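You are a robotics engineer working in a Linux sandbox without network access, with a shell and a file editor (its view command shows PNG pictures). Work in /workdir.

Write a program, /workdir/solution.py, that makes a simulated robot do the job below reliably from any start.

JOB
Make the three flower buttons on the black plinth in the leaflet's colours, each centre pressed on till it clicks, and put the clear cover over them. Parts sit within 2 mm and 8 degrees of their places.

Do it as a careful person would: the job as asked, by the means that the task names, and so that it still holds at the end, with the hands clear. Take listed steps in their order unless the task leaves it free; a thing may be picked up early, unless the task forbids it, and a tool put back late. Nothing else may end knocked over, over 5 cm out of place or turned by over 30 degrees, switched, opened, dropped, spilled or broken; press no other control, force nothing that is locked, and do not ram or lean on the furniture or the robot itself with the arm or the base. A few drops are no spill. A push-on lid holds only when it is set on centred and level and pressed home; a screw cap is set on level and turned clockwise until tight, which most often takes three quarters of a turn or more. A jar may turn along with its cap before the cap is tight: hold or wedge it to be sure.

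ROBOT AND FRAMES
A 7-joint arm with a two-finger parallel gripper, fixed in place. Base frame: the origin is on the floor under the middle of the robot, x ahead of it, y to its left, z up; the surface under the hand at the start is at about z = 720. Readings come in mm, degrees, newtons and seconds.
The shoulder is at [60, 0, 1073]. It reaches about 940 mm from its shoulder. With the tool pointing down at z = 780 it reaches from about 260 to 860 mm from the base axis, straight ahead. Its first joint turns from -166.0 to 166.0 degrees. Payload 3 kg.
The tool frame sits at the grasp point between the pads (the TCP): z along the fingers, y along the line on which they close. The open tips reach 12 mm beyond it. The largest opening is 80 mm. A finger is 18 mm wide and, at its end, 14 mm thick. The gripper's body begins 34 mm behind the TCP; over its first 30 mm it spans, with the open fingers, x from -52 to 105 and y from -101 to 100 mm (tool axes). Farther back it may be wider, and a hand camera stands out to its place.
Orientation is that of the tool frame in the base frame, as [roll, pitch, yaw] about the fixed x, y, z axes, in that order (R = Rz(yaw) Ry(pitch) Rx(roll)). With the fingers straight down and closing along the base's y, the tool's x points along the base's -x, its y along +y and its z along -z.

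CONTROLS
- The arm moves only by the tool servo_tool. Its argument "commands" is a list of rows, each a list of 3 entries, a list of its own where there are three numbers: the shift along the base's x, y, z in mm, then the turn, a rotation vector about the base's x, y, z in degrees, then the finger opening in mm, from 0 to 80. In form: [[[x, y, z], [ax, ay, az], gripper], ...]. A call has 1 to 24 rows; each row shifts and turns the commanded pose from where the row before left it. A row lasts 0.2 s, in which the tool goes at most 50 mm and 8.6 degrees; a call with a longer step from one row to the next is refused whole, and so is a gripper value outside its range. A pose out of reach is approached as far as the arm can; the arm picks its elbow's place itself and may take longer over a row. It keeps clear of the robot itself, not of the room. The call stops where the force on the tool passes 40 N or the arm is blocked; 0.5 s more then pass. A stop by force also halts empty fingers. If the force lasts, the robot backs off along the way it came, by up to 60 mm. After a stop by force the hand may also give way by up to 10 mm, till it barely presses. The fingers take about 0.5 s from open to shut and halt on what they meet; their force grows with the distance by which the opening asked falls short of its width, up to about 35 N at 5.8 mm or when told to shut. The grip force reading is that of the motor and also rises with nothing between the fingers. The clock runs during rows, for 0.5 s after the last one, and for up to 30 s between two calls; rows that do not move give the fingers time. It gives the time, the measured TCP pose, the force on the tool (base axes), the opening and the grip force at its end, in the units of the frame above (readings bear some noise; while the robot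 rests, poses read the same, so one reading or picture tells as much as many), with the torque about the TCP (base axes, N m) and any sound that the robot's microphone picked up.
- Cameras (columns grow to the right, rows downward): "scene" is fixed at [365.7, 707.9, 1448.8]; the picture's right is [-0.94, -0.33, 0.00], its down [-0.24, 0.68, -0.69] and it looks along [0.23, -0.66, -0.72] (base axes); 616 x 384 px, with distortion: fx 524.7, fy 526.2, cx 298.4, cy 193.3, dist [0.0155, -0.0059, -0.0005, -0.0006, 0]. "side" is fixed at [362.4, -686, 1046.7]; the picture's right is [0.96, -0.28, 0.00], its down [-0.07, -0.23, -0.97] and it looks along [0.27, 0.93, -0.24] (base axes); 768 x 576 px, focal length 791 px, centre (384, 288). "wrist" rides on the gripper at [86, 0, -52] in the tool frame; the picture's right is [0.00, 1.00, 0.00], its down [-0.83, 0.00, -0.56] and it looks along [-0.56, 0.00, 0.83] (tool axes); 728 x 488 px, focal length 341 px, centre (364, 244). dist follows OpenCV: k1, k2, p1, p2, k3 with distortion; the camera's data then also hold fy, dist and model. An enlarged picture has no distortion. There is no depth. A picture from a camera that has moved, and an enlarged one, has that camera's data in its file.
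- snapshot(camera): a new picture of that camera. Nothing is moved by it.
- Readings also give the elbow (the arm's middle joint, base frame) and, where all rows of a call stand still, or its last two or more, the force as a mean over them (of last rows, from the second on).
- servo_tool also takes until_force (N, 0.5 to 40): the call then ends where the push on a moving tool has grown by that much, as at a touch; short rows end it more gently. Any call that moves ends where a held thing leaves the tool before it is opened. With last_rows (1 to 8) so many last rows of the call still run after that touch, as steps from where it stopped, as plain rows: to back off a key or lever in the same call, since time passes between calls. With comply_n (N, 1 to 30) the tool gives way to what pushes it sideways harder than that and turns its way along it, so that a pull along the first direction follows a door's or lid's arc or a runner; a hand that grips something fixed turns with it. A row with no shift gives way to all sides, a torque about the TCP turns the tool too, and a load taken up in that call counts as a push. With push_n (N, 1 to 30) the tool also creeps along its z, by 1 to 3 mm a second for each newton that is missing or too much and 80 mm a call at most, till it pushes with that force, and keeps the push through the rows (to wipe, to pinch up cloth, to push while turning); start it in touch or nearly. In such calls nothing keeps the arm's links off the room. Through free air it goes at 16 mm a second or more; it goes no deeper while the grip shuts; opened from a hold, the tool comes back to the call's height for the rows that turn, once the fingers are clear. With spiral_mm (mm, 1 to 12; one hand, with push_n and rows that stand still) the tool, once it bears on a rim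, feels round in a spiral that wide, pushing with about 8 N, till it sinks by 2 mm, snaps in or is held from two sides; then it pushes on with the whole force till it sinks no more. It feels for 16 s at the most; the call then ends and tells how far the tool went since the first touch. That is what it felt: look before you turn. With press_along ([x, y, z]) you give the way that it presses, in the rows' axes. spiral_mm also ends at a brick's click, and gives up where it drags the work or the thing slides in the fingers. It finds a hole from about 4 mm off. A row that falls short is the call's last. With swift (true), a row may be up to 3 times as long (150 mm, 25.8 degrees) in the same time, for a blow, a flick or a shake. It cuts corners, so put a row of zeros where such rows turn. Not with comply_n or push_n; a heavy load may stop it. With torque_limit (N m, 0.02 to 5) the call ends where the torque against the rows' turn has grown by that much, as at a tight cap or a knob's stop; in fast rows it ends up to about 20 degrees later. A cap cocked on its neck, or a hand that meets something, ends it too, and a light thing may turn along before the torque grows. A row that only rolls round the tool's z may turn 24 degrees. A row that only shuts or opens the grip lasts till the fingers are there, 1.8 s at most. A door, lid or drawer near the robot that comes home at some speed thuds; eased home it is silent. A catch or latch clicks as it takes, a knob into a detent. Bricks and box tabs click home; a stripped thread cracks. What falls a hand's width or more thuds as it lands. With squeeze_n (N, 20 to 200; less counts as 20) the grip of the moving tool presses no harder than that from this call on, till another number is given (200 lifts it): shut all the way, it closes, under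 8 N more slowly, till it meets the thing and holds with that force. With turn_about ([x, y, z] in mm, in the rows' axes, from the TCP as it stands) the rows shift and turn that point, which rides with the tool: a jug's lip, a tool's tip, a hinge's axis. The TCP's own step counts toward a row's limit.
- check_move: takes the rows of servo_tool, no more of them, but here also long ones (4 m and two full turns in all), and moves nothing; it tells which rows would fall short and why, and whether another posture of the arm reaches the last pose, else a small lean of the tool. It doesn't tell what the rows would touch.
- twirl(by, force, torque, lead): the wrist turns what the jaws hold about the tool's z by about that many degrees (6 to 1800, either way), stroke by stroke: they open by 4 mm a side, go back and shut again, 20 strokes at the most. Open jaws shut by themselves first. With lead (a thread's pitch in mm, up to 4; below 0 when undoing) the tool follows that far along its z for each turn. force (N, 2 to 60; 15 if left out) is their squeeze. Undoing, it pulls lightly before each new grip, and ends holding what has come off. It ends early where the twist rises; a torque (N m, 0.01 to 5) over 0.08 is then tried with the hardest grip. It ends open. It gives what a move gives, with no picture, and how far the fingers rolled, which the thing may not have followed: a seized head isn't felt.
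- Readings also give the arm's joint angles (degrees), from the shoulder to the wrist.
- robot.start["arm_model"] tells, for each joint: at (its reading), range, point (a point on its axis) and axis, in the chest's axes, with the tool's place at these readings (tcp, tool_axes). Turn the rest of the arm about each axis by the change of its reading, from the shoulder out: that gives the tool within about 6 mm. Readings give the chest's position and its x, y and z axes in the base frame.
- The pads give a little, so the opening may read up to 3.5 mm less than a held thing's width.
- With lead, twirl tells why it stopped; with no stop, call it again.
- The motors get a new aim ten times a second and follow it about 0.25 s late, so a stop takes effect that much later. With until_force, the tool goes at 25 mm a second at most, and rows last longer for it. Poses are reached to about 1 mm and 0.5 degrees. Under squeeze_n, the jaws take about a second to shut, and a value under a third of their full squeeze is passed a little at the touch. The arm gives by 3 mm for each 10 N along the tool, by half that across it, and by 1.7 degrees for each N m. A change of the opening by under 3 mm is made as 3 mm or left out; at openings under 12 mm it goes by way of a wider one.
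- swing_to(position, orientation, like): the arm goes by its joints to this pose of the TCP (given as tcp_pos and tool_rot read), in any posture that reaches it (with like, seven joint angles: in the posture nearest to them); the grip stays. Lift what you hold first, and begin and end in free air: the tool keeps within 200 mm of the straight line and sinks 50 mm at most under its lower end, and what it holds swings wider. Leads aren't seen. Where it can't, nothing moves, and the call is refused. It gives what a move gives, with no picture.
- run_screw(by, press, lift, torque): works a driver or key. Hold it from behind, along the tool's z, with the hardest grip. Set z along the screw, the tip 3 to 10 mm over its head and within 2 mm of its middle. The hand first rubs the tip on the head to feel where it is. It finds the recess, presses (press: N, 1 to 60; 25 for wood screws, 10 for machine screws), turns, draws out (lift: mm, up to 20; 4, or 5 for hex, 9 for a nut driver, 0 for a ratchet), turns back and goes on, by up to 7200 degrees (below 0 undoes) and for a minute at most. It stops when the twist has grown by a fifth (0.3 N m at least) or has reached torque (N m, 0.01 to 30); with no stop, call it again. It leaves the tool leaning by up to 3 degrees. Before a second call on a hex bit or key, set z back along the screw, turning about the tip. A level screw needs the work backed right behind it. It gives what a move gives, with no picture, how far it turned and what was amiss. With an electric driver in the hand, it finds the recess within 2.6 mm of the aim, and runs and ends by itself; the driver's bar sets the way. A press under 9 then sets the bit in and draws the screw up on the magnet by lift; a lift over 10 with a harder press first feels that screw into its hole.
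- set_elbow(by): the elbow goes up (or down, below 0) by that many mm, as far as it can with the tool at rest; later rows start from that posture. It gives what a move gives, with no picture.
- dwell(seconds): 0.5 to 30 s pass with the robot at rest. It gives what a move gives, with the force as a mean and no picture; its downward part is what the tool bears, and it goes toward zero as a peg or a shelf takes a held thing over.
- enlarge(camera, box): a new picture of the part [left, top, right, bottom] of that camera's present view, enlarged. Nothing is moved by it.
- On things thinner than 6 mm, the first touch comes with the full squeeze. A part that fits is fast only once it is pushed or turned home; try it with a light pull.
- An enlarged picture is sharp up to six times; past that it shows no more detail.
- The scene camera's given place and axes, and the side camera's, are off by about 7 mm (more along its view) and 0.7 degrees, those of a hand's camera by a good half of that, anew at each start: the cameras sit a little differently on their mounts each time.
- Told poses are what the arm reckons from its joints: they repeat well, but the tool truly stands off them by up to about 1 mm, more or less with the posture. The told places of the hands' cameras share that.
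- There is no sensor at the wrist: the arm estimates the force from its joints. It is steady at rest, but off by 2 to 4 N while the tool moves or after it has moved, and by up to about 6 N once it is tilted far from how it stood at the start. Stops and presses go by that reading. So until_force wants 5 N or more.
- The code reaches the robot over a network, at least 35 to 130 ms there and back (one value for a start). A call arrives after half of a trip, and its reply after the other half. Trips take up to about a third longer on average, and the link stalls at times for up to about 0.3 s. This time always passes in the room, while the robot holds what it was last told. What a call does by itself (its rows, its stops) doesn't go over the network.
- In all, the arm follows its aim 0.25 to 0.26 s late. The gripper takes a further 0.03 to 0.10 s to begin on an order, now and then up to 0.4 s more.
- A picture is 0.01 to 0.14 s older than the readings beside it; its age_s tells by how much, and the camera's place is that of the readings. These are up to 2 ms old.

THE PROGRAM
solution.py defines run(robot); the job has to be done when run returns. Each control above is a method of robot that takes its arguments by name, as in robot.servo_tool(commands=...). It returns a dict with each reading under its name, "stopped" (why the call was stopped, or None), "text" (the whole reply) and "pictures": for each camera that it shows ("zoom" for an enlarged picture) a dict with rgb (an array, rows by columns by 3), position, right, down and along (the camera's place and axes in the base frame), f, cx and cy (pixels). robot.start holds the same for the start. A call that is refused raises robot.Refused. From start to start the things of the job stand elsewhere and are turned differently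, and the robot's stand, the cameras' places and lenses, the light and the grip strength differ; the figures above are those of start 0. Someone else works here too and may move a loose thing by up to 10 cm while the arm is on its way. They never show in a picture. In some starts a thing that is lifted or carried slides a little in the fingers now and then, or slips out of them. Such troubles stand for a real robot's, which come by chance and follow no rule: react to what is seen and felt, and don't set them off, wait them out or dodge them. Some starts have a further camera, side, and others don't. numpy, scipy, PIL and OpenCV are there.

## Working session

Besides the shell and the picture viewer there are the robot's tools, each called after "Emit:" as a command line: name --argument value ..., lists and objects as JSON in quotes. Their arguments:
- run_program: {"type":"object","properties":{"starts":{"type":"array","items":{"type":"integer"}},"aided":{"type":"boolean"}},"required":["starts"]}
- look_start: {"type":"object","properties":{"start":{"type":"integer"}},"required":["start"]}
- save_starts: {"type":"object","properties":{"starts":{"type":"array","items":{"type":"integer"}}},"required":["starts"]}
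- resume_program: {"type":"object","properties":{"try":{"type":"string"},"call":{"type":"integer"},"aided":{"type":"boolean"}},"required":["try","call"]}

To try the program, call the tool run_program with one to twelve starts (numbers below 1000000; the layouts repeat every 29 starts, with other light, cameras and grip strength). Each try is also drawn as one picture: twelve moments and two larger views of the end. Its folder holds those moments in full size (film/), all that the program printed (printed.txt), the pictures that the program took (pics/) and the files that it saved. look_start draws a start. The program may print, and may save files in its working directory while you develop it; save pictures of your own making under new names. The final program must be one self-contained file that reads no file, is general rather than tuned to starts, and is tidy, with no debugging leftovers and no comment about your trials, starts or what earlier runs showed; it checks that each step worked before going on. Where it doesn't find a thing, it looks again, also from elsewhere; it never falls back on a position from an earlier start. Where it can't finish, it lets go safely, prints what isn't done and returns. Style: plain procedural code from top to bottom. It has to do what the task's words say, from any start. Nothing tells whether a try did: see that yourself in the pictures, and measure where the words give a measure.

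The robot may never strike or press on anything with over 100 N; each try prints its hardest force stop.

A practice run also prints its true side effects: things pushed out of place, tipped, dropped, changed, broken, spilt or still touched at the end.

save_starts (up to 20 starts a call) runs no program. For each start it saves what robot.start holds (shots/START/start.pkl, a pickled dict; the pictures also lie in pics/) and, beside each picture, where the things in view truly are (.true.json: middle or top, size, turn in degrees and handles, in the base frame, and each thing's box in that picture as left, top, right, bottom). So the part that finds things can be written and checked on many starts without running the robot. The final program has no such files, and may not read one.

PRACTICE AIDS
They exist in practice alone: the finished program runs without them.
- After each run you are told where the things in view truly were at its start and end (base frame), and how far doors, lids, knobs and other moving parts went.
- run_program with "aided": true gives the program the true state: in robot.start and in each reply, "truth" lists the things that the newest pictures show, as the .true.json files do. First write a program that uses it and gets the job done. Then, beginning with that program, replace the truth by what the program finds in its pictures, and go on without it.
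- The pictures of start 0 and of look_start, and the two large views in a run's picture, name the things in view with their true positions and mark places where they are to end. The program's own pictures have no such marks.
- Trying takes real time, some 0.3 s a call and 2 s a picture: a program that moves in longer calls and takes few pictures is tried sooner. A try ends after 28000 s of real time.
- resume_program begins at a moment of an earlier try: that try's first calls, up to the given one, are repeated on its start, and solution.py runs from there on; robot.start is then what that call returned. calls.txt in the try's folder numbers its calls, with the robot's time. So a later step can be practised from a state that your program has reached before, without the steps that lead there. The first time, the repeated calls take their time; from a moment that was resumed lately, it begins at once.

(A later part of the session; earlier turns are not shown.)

View /workdir/dev/m.png

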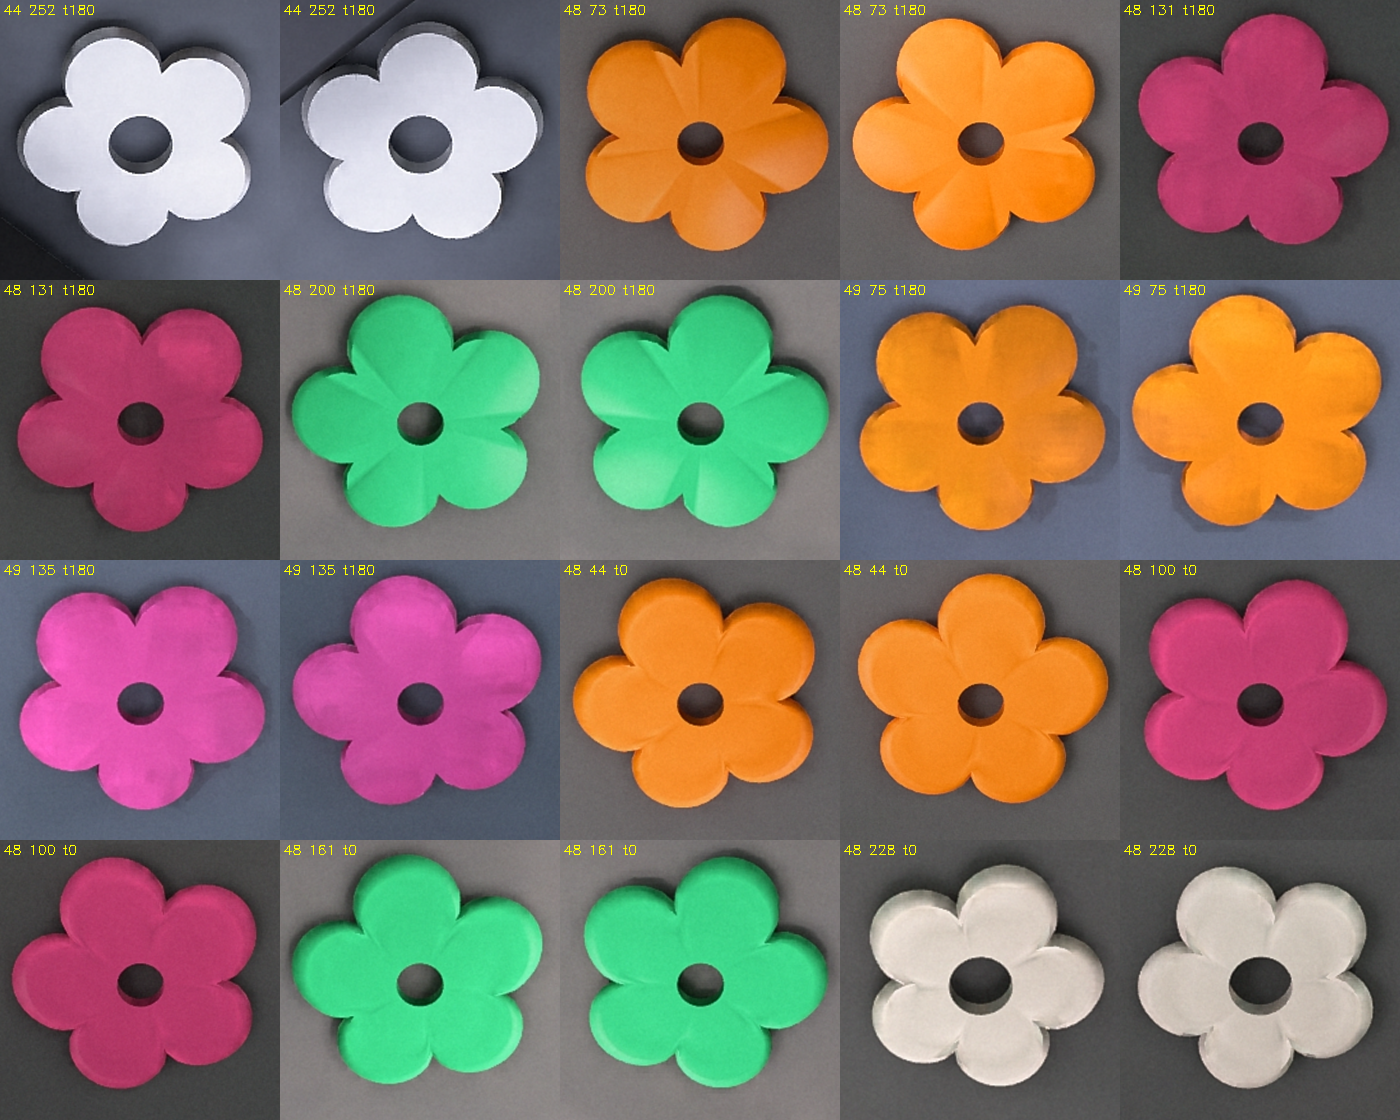

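```bash
cd /workdir; ls; ls dev; wc -l dev/p*.py
```

```text
__pycache__
dev
dev_old1
dev_old2
dev_old3
pics
runs
shots
solution.py
start0
aided.py
base.py
build.sh
c1.py
cal1.py
cal2.py
cams.py
crop.py
d1.py
d2.py
d3.py
d4.py
d5.py
debug.py
ds.py
e.py
ed.py
ev1.py
f1.py
f2.py
f3.py
f4.py
f5.py
f6.py
f7.py
f8.py
feat_back.npy
feat_centre.npy
gather.py
h1.py
i1.py
i2.py
i3.py
i4.py
i5.py
k1.py
k10.py
k11.py
k12.py
k2.py
k3.py
k4.py
k5.py
k6.py
k7.py
k8.py
k9.py
lf1.py
lf2.py
lg.sh
m.png
m2.png
m3.png
m4.png
maps
meas1.py
meas2.py
mont.py
mounts.pkl
o1.py
off.py
p1_geom.py
p2_vision.py
p3_motion.py
p4_find.py
p5_job.py
s1.py
sm.py
st1.py
st2.py
st3.py
summ.py
summ2.py
t1.py
t2.py
t3.py
t4.py
t5.py
tile.py
util.py
x.py
x_drop.py
x_flip.py
x_noise.py
  170 dev/p1_geom.py
  403 dev/p2_vision.py
  223 dev/p3_motion.py
  363 dev/p4_find.py
  522 dev/p5_job.py
 1681 total
```

```bash
cd /workdir/dev; cat build.sh; cat p1_geom.py p2_vision.py
```

```text
#!/bin/bash
cd /workdir/dev
case $1 in
 aided) cat p1_*.py p2_*.py p3_*.py aided.py p5_*.py debug.py > ../solution.py;;
 debug) cat p[1-5]_*.py debug.py > ../solution.py;;
 final) cat p[1-5]_*.py > ../solution.py;;
esac
[ -n "$2" ] && cat $2 >> ../solution.py
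python3 -m py_compile ../solution.py && wc -l ../solution.py
"""Make three flower buttons on the plinth as the leaflet shows and put the clear cover over them.

Lengths are in mm and angles in degrees. A pose is a 4 x 4 matrix into the base frame.
"""
from itertools import combinations, product

import cv2
import numpy as np
from scipy import fft
from scipy.ndimage import distance_transform_edt, gaussian_filter1d
from scipy.optimize import least_squares
from scipy.spatial.transform import Rotation

TABLE = 720.0

# The leaflet's steps in their order: kind of part, colour and seat.
STEPS = ([("back", None, seat) for seat in range(3)]
         + [("large", colour, seat) for seat, colour in enumerate(("orange", "pink", "green"))]
         + [("small", colour, seat) for seat, colour in enumerate(("white", "yellow", "red"))]
         + [("centre", None, seat) for seat in range(3)] + [("cover", None, 1)])

# The plinth's frame: origin in the mouth of the middle hole, x along the row, the label on the -y side.
PLINTH_TOP = 27.0
SEATS = (-55.0, 0.0, 55.0)
STEP = (83.5, 24.5, 6.0)
BASE = (100.0, 40.0)
HOLE_RADIUS = 5.6

# A back's origin is the middle of its disc's upper face, a ring's its middle (a petal along x),
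# a centre's the middle of its underside and the cover's the middle of its top.
DISC_RADIUS, POST_RADIUS, POST_HEIGHT, BACK_FOOT = 12.0, 3.5, 11.0, 9.0
DISC_PROFILE, SHANK_PROFILE = ((12.0, 0.0), (12.0, -2.0), (11.0, -3.0)), ((4.8, -3.0), (4.8, -7.5), (3.3, -9.0))
TIPPED = 38.0
IVORY = (0.006, 0.035)
HUES = {"large": {"orange": 45.0, "pink": -25.0, "green": 160.0}, "small": {"yellow": 80.0, "red": 0.0}}
PETALS = {"large": (12.35, 8.65), "small": (8.9, 6.1)}
RING_ON_PEG = 22.5
CENTRE_PROFILE = ((7.5, 0.0), (7.5, 6.0), (7.3, 7.24), (6.74, 8.35), (5.85, 9.24), (4.74, 9.8), (3.5, 10.0))
SOCKET_RADIUS = 4.4
COVER, ROUNDING, WALL = (87.5, 28.5, 34.0), 2.5, 3.0
LEAFLET_LEAN, LEAFLET_HALF = 30.0, 210

# The height of each part's origin over the plinth's when it is seated.
SEATED = {"back": 2.0, "large": 3.5, "small": 6.5, "centre": 8.0, "cover": 28.0}

# Per kind its solids: half length and half width (no width where it is round), bottom and top.
SOLIDS = {"back": [(DISC_RADIUS, 0, -2, 0), (POST_RADIUS, 0, 0, POST_HEIGHT), (4.8, 0, -BACK_FOOT, -2)],
          "large": [(21, 0, -1.5, 1.5)], "small": [(15, 0, -1.5, 1.5)], "centre": [(7.5, 0, 0, 10)],
          "cover": [(COVER[0], COVER[1], -COVER[2], 0)],
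          "plinth": [(BASE[0], BASE[1], -PLINTH_TOP, -STEP[2]), (STEP[0], STEP[1], -STEP[2], 0)]}

TIP = 12.0
FINGER_EDGES = (((9, 40, -5.9), (9, 48, -5.9)), ((9, 40, 9), (9, 54, 9)), ((9, 49.2, -6), (9, 49.2, 9)),
                ((9, 54.15, -6), (9, 54.15, 9)), ((-9, 40, -6), (-9, 47.5, -6)), ((9, 39.9, -6), (2.5, 39.9, -6)),
                ((-2.5, 39.9, -6), (-9, 39.9, -6)), ((9, 55.6, -6), (9, 66.6, -22)), ((9, 48, -6), (9, 58.5, -22)))
SHOULDER = np.array([60.0, 0.0, 1073.0])

state = {}


# ---------------------------------------------------------------- geometry

def shift(x=0.0, y=0.0, z=0.0):
    pose = np.eye(4)
    pose[:3, 3] = x, y, z
    return pose


def turn(x=0.0, y=0.0, z=0.0):
    """The pose of a rotation vector."""
    pose = np.eye(4)
    pose[:3, :3] = Rotation.from_rotvec([x, y, z], degrees=True).as_matrix()
    return pose


def inverse(pose):
    return np.linalg.inv(pose)


def apply(pose, points):
    return np.asarray(points, float) @ pose[:3, :3].T + pose[:3, 3]


def nudged(pose, change):
    """The pose shifted by change[:3] and turned about its own origin by change[3:], in base axes."""
    result = turn(*change[3:]) @ pose
    result[:3, 3] = pose[:3, 3] + change[:3]
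    return result


def difference(start, end):
    """The change that nudges one pose into another."""
    rotation = Rotation.from_matrix(end[:3, :3] @ start[:3, :3].T).as_rotvec(degrees=True)
    return np.r_[end[:3, 3] - start[:3, 3], rotation]


def direction(angle):
    angle = np.radians(angle)
    return np.stack([np.cos(angle), np.sin(angle), np.zeros_like(angle)], -1)


def bearing(vector):
    return float(np.degrees(np.arctan2(vector[1], vector[0])))


def wrapped(angle, period=360.0):
    return (angle + period / 2) % period - period / 2


def unit(vectors):
    return vectors / (np.linalg.norm(vectors, axis=-1, keepdims=True) + 1e-12)


def apart(a, b):
    """The level distance between two poses."""
    return float(np.linalg.norm(a[:2, 3] - b[:2, 3]))


def tilt_of(pose):
    return float(np.degrees(np.arccos(np.clip(abs(pose[2, 2]), 0, 1))))


def lean_onto(axis):
    """The rotation vector that takes the vertical onto this axis."""
    normal = np.cross([0.0, 0.0, 1.0], axis)
    return unit(normal) * np.degrees(np.arctan2(np.linalg.norm(normal), axis[2]))


def tool_pose(place, heading, lean=(0.0, 0.0, 0.0)):
    """Fingers down with the hand camera looking toward the heading, then leant."""
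    return shift(*place) @ turn(*lean) @ turn(z=heading) @ turn(y=180.0)


def tool_angles(pose):
    """Heading and lean of a tool pose, the heading counted within the wrist's range."""
    lean = lean_onto(-pose[:3, 2])
    heading = bearing(-(turn(*-lean) @ pose)[:3, 0])
    middle = bearing(pose[:3, 3]) + 45.0
    return middle + wrapped(heading - middle), lean


def at_height(pose, z):
    return shift(z=z - pose[2, 3]) @ pose


def box_points(low, high, spacing):
    """Points on the faces of a box."""
    axes = [np.linspace(a, b, int(np.ceil((b - a) / spacing)) + 1) for a, b in zip(low, high)]
    points = np.stack(np.meshgrid(*axes), -1).reshape(-1, 3)
    return points[(np.isclose(points, low) | np.isclose(points, high)).any(1)]


def corners_of(kind):
    """Points that enclose a thing, in its own frame."""
    return np.vstack([box_points((-x, -y, bottom), (x, y, top), 1000.0) if y else x * direction(np.arange(0.0, 360.0, 30.0)) + [0, 0, z]
                      for x, y, bottom, top in SOLIDS[kind] for z in (bottom, top)])


def on_plinth(kind, seat):
    """A part's proper pose in the plinth's frame."""
    return shift(SEATS[seat], 0.0, SEATED[kind]) @ turn(z=36.0 if kind == "small" else 0.0)


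def proper_pose(kind, seat):
    return state["plinth"] @ on_plinth(kind, seat)


def steps_left():
    return [step for step in STEPS if (step[0], step[2]) not in state["built"]]

# ---------------------------------------------------------------- pictures

def told_pose(picture):
    pose = shift(*picture["position"])
    axes = np.column_stack([picture["right"], picture["down"], picture["along"]])
    pose[:3, :3] = Rotation.from_matrix(axes).as_matrix()
    return pose


def mount_pose(error):
    return shift(*error[:3]) @ turn(*error[3:])


def hand_view(picture):
    """A picture of the hand camera, with the camera's true pose and the fingers that stand in it."""
    told = told_pose(picture)
    return {"rgb": np.ascontiguousarray(picture["rgb"]), "told": told, "pose": told @ state["mount"],
            "f": picture["f"], "middle": np.array([picture["cx"], picture["cy"]]) - 0.5,
            "tool": told @ inverse(state["camera"]), "opening": state["opening"], "load": state["load"]}


def from_tool(view):
    """The same view with the tool frame in place of the base frame."""
    return {**view, "pose": inverse(view["tool"]) @ view["pose"], "tool": np.eye(4)}


def project(view, points):
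    local = (np.asarray(points, float) - view["pose"][:3, 3]) @ view["pose"][:3, :3]
    return view["middle"] + view["f"] * local[..., :2] / np.maximum(local[..., 2:], 1.0)


def pixels_per_mm(view, point):
    return view["f"] / max((point - view["pose"][:3, 3]) @ view["pose"][:3, 2], 1.0)


def sample(image, pixels):
    """The image at these pixels, which may have any shape."""
    flat = pixels.reshape(-1, 2).astype(np.float32)
    padded = np.resize(flat, (-(-len(flat) // 1024), 1024, 2))
    values = cv2.remap(image, padded, None, cv2.INTER_LINEAR, borderMode=cv2.BORDER_REPLICATE)
    return values.reshape(-1, *image.shape[2:])[:len(flat)].reshape(pixels.shape[:-1] + image.shape[2:])


def finger_boxes(opening):
    """Boxes (low corner, high corner) in the tool frame that the fingers fill."""
    inner = opening / 2
    one = [((-9, inner, -8), (9, inner + 14.5, TIP)), ((-10, inner + 9, -18), (10, inner + 21, -8)),
           ((-11, inner + 12, -34), (11, inner + 27, -18))]
    other = [((low[0], -high[1], low[2]), (high[0], -low[1], high[2])) for low, high in one]
    return np.array(one + other, float)


def screens(view, with_load):
    """The boxes in the tool frame that hide the room: the fingers and, if asked for, a load other than the clear cover."""
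    load = view["load"]
    opaque = with_load and 0.0 < abs(load).max(initial=0.0) < 60.0
    return list(finger_boxes(view["opening"])) + ([(load.min(0), load.max(0))] if opaque else [])


def in_picture(view, points):
    pixels = project(view, points)
    return (pixels > 3).all(-1) & (pixels < np.subtract(view["rgb"].shape[1::-1], 4)).all(-1)


def in_sight(view, points, with_load=True):
    """Which points lie in the picture and are not behind a finger or the load."""
    seen = in_picture(view, points)
    into_tool = inverse(view["tool"])
    eye = apply(into_tool, view["pose"][:3, 3])
    rays = apply(into_tool, points) - eye + 1e-9
    for low, high in screens(view, with_load):
        a, b = (low - 0.3 - eye) / rays, (high + 0.3 - eye) / rays
        enter, leave = np.minimum(a, b).max(-1), np.maximum(a, b).min(-1)
        seen &= ~((enter < leave) & (enter < 1.0))
    return seen


def tones(view, kind):
    """Log brightness and two colour shares, weighted for the edges of this kind of thing."""
    if "tones" not in view:
        rgb = cv2.GaussianBlur(view["rgb"].astype(np.float32), (0, 0), 0.8) + 10.0
        total = rgb.sum(2)
        view["tones"] = np.dstack([np.log(total), (rgb[..., 0] - rgb[..., 1]) / total,
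                                   (rgb[..., 1] - rgb[..., 2]) / total])
    weights = (0.35, 4.0, 4.0) if kind in PETALS else (1.0, 1.5, 1.5)
    return view["tones"] * np.float32(weights)


def edge_field(image, blur, faint):
    """Per pixel the doubled angle of the edge's normal as a vector, near 1 long where the edge is clear."""
    smooth = cv2.GaussianBlur(image, (0, 0), blur)
    gx, gy = (cv2.Sobel(smooth, cv2.CV_32F, a, 1 - a, scale=blur / 8).reshape(*image.shape[:2], -1) for a in (1, 0))
    xx, yy, xy = (gx * gx).sum(2), (gy * gy).sum(2), (gx * gy).sum(2)
    return np.dstack([xx - yy, 2 * xy]) / (xx + yy + faint ** 2)[..., None]


def doubled(normals):
    return np.stack([normals[..., 0] ** 2 - normals[..., 1] ** 2, 2 * normals[..., 0] * normals[..., 1]], -1)


# ---------------------------------------------------------------- outlines of the things
# Each gives, in the thing's frame and for an eye in that frame, rows of:
# a point on an edge, the edge's direction, and +1, -1 or 0 where its left is brighter, darker or either.

def circle(radius, z, count, sign=0.0):
    angles = np.arange(count) * 360.0 / count
    return np.c_[radius * direction(angles) + [0, 0, z], direction(angles + 90), np.full(count, sign)]


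def line(start, end, spacing, sign=0.0, trim=0.0):
    start, end = np.array(start, float), np.array(end, float)
    length = np.linalg.norm(end - start)
    count = max(int(round((length - 2 * trim) / spacing)), 1)
    along = trim + (np.arange(count) + 0.5) / count * (length - 2 * trim)
    way = unit(end - start)
    return np.c_[start + along[:, None] * way, np.tile(way, (count, 1)), np.full(count, sign)]


def rectangle(half_x, half_y, z, spacing, trim=3.0):
    corners = [(half_x, -half_y, z), (half_x, half_y, z), (-half_x, half_y, z), (-half_x, -half_y, z)]
    return np.vstack([line(corners[i], corners[(i + 1) % 4], spacing, trim=trim) for i in range(4)])


def behind_cylinder(points, eye, radius, low, high):
    """Which points an upright cylinder about the z axis hides from the eye."""
    rays = eye - points
    heights = np.linspace(low, high, 8)[:, None]
    part = (heights - points[:, 2]) / np.where(abs(rays[:, 2]) < 1e-6, 1e-6, rays[:, 2])
    crossing = points[:, :2] + part[..., None] * rays[:, :2]
    return ((part > 0) & (np.linalg.norm(crossing, axis=-1) < radius)).any(0)


def post_outline(eye, bare_from):
    side = POST_RADIUS * direction(bearing(eye) + 90.0)
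    edges = [circle(POST_RADIUS - 1.0, POST_HEIGHT, 20, 1.0)]
    if np.hypot(*eye[:2]) > 0.4 * abs(eye[2]):
        edges += [line(s * side + [0, 0, bare_from + 0.5], s * side + [0, 0, POST_HEIGHT - 1.8], 0.8) for s in (1, -1)]
    return np.vstack(edges)


def revolved(profile):
    return np.vstack([circle(radius, z, 48)[:, :3] for radius, z in profile])


def back_outline(eye):
    if eye[2] < -1.0:
        disc = np.vstack([silhouette(revolved(DISC_PROFILE), eye, 72), circle(*DISC_PROFILE[-1], 60)])
        shank = np.vstack([silhouette(revolved(SHANK_PROFILE), eye, 40), circle(*SHANK_PROFILE[-1], 24)])
        radius, root = SHANK_PROFILE[0]
        return np.vstack([disc[~behind_cylinder(disc[:, :3], eye, radius + 0.5, -BACK_FOOT, root)], shank[shank[:, 2] < root - 0.2]])
    upper, lower = circle(DISC_RADIUS, 0.0, 72), circle(DISC_RADIUS, -2.0, 72)
    facing = unit(upper[:, :3]) @ unit(eye)
    upper[facing < 0.15, 6] = 1.0
    upper = upper[~behind_cylinder(upper[:, :3], eye, POST_RADIUS + 0.7, 0.5, POST_HEIGHT)]
    return np.vstack([upper, lower[facing > 0.35], post_outline(eye, 0.0)])


def ring_outline(eye, kind):
    offset, radius = PETALS[kind]
    rounding = 1.4
    petals = np.repeat(np.arange(5) * 72.0, 17)
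    angles = petals + np.tile(np.linspace(-72, 72, 17), 5)
    spine = offset * direction(petals) + (radius - rounding) * direction(angles)
    along = direction(angles + 90)
    outward = unit(np.cross(along, eye - spine)) * np.sign(eye[2])
    return np.c_[spine + rounding * outward, along, np.zeros(len(spine))]


def silhouette(surface, eye, count, sign=0.0):
    """The outline of the convex body that these points span."""
    ahead = unit(surface.mean(0) - eye)
    right = unit(np.cross(ahead, [0.3, 0.2, 1.0]))
    rays = surface - eye
    flat = 100 * np.c_[rays @ right, rays @ np.cross(ahead, right)] / (rays @ ahead)[:, None]
    order = cv2.convexHull(flat.astype(np.float32), clockwise=True, returnPoints=False)[:, 0]
    corners = surface[np.r_[order, order[0]]]
    run = np.r_[0, np.cumsum(np.linalg.norm(np.diff(corners, axis=0), axis=1))]
    steps = np.linspace(0, run[-1], count, endpoint=False)
    points, before, after = (np.column_stack([np.interp((steps + by) % run[-1], run, axis) for axis in corners.T]) for by in (0, -0.7, 0.7))
    return np.c_[points, unit(after - before), np.full(count, sign)]


def bare_centre_outline(eye):
    return silhouette(revolved(CENTRE_PROFILE), eye, 64)


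def centre_outline(eye):
    """The silhouette with the underside's edges, or with the shoulder where the bright dome meets the wall that mirrors the table."""
    if unit(eye)[2] < -0.2:
        return np.vstack([bare_centre_outline(eye), circle(CENTRE_PROFILE[0][0], 0.0, 40), circle(SOCKET_RADIUS, 0.0, 30)])
    shoulder = circle(6.85, 7.3, 60, 1.0)
    return np.vstack([bare_centre_outline(eye), shoulder[(shoulder[:, :2] @ unit(eye[:2]) > -2.0) & (unit(eye)[2] > 0.4)]])


def seats_outline(eye):
    """On each seat the hole or the widest part."""
    edges = []
    for seat, x in enumerate(SEATS):
        kind = next((kind for kind in ("large", "back") if (kind, seat) in state["built"]), None)
        origin = np.array([x, 0, SEATED.get(kind, 0.0)])
        edges.append((outline(kind, eye - origin) if kind else circle(HOLE_RADIUS, 0.0, 36, -1.0)) + np.r_[origin, 0, 0, 0, 0])
    return np.vstack(edges)


def plinth_outline(eye):
    """The seats, and the step's upper edges where no part hides them."""
    step = rectangle(STEP[0], STEP[1], 0.0, 3.0)
    for seat, x in enumerate(SEATS):
        if ("large", seat) in state["built"]:
            step = step[~behind_cylinder(step[:, :3] - [x, 0, 0], eye - [x, 0, 0], 21.0, 2.0, 10.0)]
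    return np.vstack([step, seats_outline(eye)])


def cover_outline(eye):
    """The rounded box, which is lighter than what lies behind it, and the inner edge of its rim."""
    half_x, half_y, height = COVER
    rings = [(ROUNDING * np.cos(angle), ROUNDING * (np.sin(angle) - 1.0)) for angle in np.linspace(0, np.pi / 2, 5)] + [(ROUNDING, -height)]
    corner = np.vstack([radius * direction(np.linspace(0, 90, 5)) + [half_x - ROUNDING, half_y - ROUNDING, z] for radius, z in rings])
    surface = np.vstack([corner * [x, y, 1] for x in (1, -1) for y in (1, -1)])
    return np.vstack([silhouette(surface, eye, 200, 1.0), rectangle(half_x - WALL, half_y - WALL, -height, 5.0)])


def fingers_outline(eye):
    """Edges of the fully open fingers, in the tool frame."""
    one = np.vstack([line(start, end, 0.8, trim=1.0) for start, end in FINGER_EDGES])
    return np.vstack([one, one * [1, -1, 1, 1, -1, 1, 1]])


def outline(kind, eye):
    if kind in PETALS:
        return ring_outline(eye, kind)
    if kind == "post":
        return post_outline(eye, 6.0)
    return {"back": back_outline, "centre": centre_outline, "plinth": plinth_outline, "seats": seats_outline,
            "cover": cover_outline, "bare centre": bare_centre_outline, "fingers": fingers_outline}[kind](eye)


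def visible_outline(view, kind, pose):
    """Points of the thing's outline that the view shows: own frame, pixels, pixel normals and signs."""
    edges = outline(kind, apply(inverse(pose), view["pose"][:3, 3]))
    points = apply(pose, edges[:, :3])
    edges = edges[in_picture(view, points) if kind == "fingers" else in_sight(view, points, kind in ("plinth", "seats"))]
    pixels = project(view, apply(pose, edges[:, :3]))
    along = unit(project(view, apply(pose, edges[:, :3] + 0.1 * edges[:, 3:6])) - pixels)
    return edges[:, :3], pixels, np.c_[along[:, 1], -along[:, 0]], edges[:, 6]


# ---------------------------------------------------------------- fitting outlines to pictures

def edges_of(image, kind, blur, scale):
    """The edge field of a picture with so many pixels to the mm. For the shiny centres, with their strong shadows, only sharp edges count."""
    if kind == "centre":
        image = 2.4 * (image - cv2.GaussianBlur(image, (0, 0), max(0.3 * scale, 1.5)))
    return edge_field(image, blur, 0.005 if kind == "cover" else 0.012)


def field_of(view, kind, point, blur):
    scale = pixels_per_mm(view, point)
    blur = round(max(blur * scale, 1.0) * 2) / 2
    if (kind, blur) not in view:
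        view[kind, blur] = edges_of(tones(view, kind), kind, blur, scale)
    return view[kind, blur]


def socket_sign(view, pose):
    """For a centre with its underside to the camera: 1 if a sharp step lies within a smooth ring, else -1. Otherwise 0."""
    if unit(view["pose"][:3, 3] - pose[:3, 3]) @ pose[:3, 2] > -0.7 or pixels_per_mm(view, pose[:3, 3]) < 4.0:
        return 0.0
    rings = apply(pose, [circle(SOCKET_RADIUS + beyond, 0.0, 36)[:, :3] for beyond in (-0.5, 0.5, 1.5, 2.5)])
    steps = abs(np.diff(sample(tones(view, "centre"), project(view, rings))[..., 0], axis=0)).mean(1)
    return 1.0 if steps[0] > 2.0 * (steps[1] + steps[2] + 0.02) else -1.0


def agreement(views, kind, pose):
    """From 0 to about 1: how well the pictures' edges run along the thing's outline."""
    votes, count = 0.0, 0
    for view in views:
        _, pixels, normals, signs = visible_outline(view, kind, pose)
        if len(pixels):
            vote = (sample(field_of(view, kind, pose[:3, 3], 0.15), pixels) * doubled(normals)).sum(1)
            if kind == "cover":
                right, left = sample(tones(view, kind), pixels + np.array([-3.0, 3.0])[:, None, None] * normals)[..., 0]
                vote *= signs * (left - right) >= 0.0
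            votes, count = votes + vote.sum() + 0.25 * len(vote) * (kind == "centre" and socket_sign(view, pose)), count + len(vote)
    return float(votes / max(count, 20))


def best_shift(views, kind, pose, span, step):
    """The level shift within the span (one for both x and y, or one each) at which the outline meets most edges: (score, pose)."""
    offsets = [np.arange(-(reach // step), reach // step + 1) * step for reach in np.broadcast_to(span, 2)]
    grid = np.stack(np.meshgrid(*offsets, [0.0]), -1).reshape(-1, 3)
    total, count = np.zeros(len(grid)), 0
    for view in views:
        points, _, normals, _ = visible_outline(view, kind, pose)
        if len(points):
            pixels = project(view, apply(pose, points)[None] + grid[:, None])
            total += (sample(field_of(view, kind, pose[:3, 3], 0.7 * step), pixels) * doubled(normals)).sum((1, 2))
            count += len(points)
    best = int(np.argmax(total))
    return total[best] / max(count, 20), shift(*grid[best]) @ pose


def find_edges(view, kind, pose, reach):
    """The picture's edges within reach of the outline: own points, found pixels, normals, px per mm, weights."""
    points, pixels, normals, signs = visible_outline(view, kind, pose)
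    scale = pixels_per_mm(view, pose[:3, 3])
    if not len(points):
        return points, pixels, normals, scale, signs
    reach = max(reach * scale, 2.5)
    across = np.linspace(-1.25, 1.25, 51) * reach
    along = np.linspace(-1, 1, 5) * max(0.3 * scale, 1.0)
    spots = (pixels[:, None, None] + across[None, :, None, None] * normals[:, None, None]
             + along[None, None, :, None] * (normals[:, ::-1] * [1, -1])[:, None, None])
    spacing = across[1] - across[0]
    blur = max(1.0, 0.08 * scale, 0.08 * reach) / spacing
    slope = gaussian_filter1d(sample(tones(view, kind), spots).mean(2), blur, axis=1, order=1, mode="nearest") * blur
    strength = np.linalg.norm(slope, axis=2) * (signs[:, None] * slope[..., 0] >= 0)
    peaks = np.zeros_like(strength)
    peaks[:, 1:-1] = strength[:, 1:-1] * (strength[:, 1:-1] >= np.maximum(strength[:, :-2], strength[:, 2:]))
    index = np.clip(np.argmax(peaks * np.exp(-(across / reach) ** 2), 1), 1, len(across) - 2)
    before, peak, after = (strength[np.arange(len(index)), index + k] for k in (-1, 0, 1))
    fine = np.clip(0.5 * (after - before) / np.maximum(2 * peak - before - after, 1e-9), -0.5, 0.5)
    weights = peak ** 2 / (peak ** 2 + 0.012 ** 2) * (index > 1)
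    return points, pixels + normals * (across[index] + fine * spacing)[:, None], normals, scale, weights


def edge_misses(view, pose, edges):
    points, pixels, normals, scale, _ = edges
    return ((project(view, apply(pose, points)) - pixels) * normals).sum(1) / scale


def fit(views, kind, pose, slack, reaches=(1.5, 0.8, 0.5, 0.4), prior=None):
    """The pose at which the outline lies on the edges. The slack says how far it may be from the prior."""
    prior = pose if prior is None else prior
    slack = np.array(slack, float)
    for reach in reaches:
        edges = [find_edges(view, kind, pose, reach) for view in views]
        weights = np.concatenate([e[4] for e in edges])
        for _ in range(4):
            trials = [pose] + [nudged(pose, 0.01 * row) for row in np.eye(6)]
            misses = np.array([np.concatenate([edge_misses(v, trial, e) for v, e in zip(views, edges)]) for trial in trials])
            slopes = (misses[1:] - misses[0]) / 0.01
            trust = weights / (1 + (misses[0] / (0.3 * reach)) ** 2) ** 2 / 0.3 ** 2
            normal = (slopes * trust) @ slopes.T + np.diag(slack ** -2)
            pull = (slopes * trust) @ misses[0] + difference(prior, pose) / slack ** 2
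            pose = nudged(pose, -np.linalg.solve(normal, pull))
    return pose


def best_fit(views, kind, guesses, span, slack):
    """Try each guess within the span and fit the most promising ones: (agreement, pose)."""
    step = {"centre": 0.25, "bare centre": 0.25, "back": 0.4, "post": 0.2, "fingers": 1.0}.get(kind, 0.5)
    reaches = (min(3.0 * step, 1.5), min(1.6 * step, 0.8), 0.5, 0.4)
    ranked = sorted((best_shift(views, kind, guess, span, step) for guess in guesses), key=lambda pair: -pair[0])
    poses = [fit(views, kind, pose, slack, reaches) for _, pose in ranked[:3]]
    return max(((agreement(views, kind, pose), pose) for pose in poses), key=lambda pair: pair[0])


# ---------------------------------------------------------------- how the hand camera sits on its mount

def matched_rays(views):
    """Features that two views share: rows of both views' numbers and both rays in the cameras' axes."""
    sift = cv2.SIFT_create(contrastThreshold=0.012, enable_precise_upscale=True)
    found = [sift.detectAndCompute(cv2.cvtColor(view["rgb"], cv2.COLOR_RGB2GRAY), None) for view in views]
    rays = [[(*((spot.pt - view["middle"]) / view["f"]), 1.0) for spot in spots] for view, (spots, _) in zip(views, found)]
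    rows = []
    for a, b in combinations([index for index in range(len(views)) if len(rays[index]) > 1], 2):
        for best, second in cv2.BFMatcher().knnMatch(found[a][1], found[b][1], k=2):
            if best.distance < 0.8 * second.distance:
                rows.append((a, b, *rays[a][best.queryIdx], *rays[b][best.trainIdx]))
    return np.reshape(rows, (-1, 8))


def triangulate(views, matches, mount):
    """Per match: the point, by how much its two rays miss each other, and whether they cross well."""
    poses = np.array([view["told"] @ mount for view in views])
    a, b = poses[matches[:, 0].astype(int)], poses[matches[:, 1].astype(int)]
    ray_a, ray_b = (unit(np.einsum("nij,nj->ni", p[:, :3, :3], r)) for p, r in ((a, matches[:, 2:5]), (b, matches[:, 5:])))
    normal, base = np.cross(ray_a, ray_b), b[:, :3, 3] - a[:, :3, 3]
    square = (normal ** 2).sum(1) + 1e-9
    far_a, far_b = ((np.cross(base, ray) * normal).sum(1) / square for ray in (ray_b, ray_a))
    sound = (np.minimum(far_a, far_b) > 150.0) & (np.minimum(far_a, far_b) < 800.0) & (square > 0.02)
    return a[:, :3, 3] + far_a[:, None] * ray_a, (unit(normal) * base).sum(1), sound


def solve_mount(views, matches):
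    """The camera's error on its mount, and how sure it is: the turn from shared features, the shift from the fingers."""
    _, misses, sound = triangulate(views, matches, np.eye(4))
    matches = matches[sound & (abs(misses) < 15.0)]
    place, spread, error = np.zeros(3), 4.0, np.zeros(6)
    own = [{**view, "pose": np.eye(4)} for view in views]
    for span in (15.0, 2.0):
        def residuals(values):
            return np.r_[triangulate(views, matches, mount_pose(values))[1], 0.5 * (values[:3] - place) / spread, values[3:]]

        error = least_squares(residuals, error, loss="cauchy", f_scale=0.7).x
        tool = inverse(state["camera"] @ mount_pose(np.r_[place, error[3:]]))
        guesses = [shift(z=z) @ tool for z in np.arange(-1.6, 1.61, 0.08) * span]
        score, tool = best_fit(own, "fingers", guesses, span, (9, 9, 9, 0.01, 0.01, 0.01))
        place, spread = inverse(tool @ state["camera"])[:3, 3], 0.1
    return mount_pose(np.r_[place, error[3:]]), score
```

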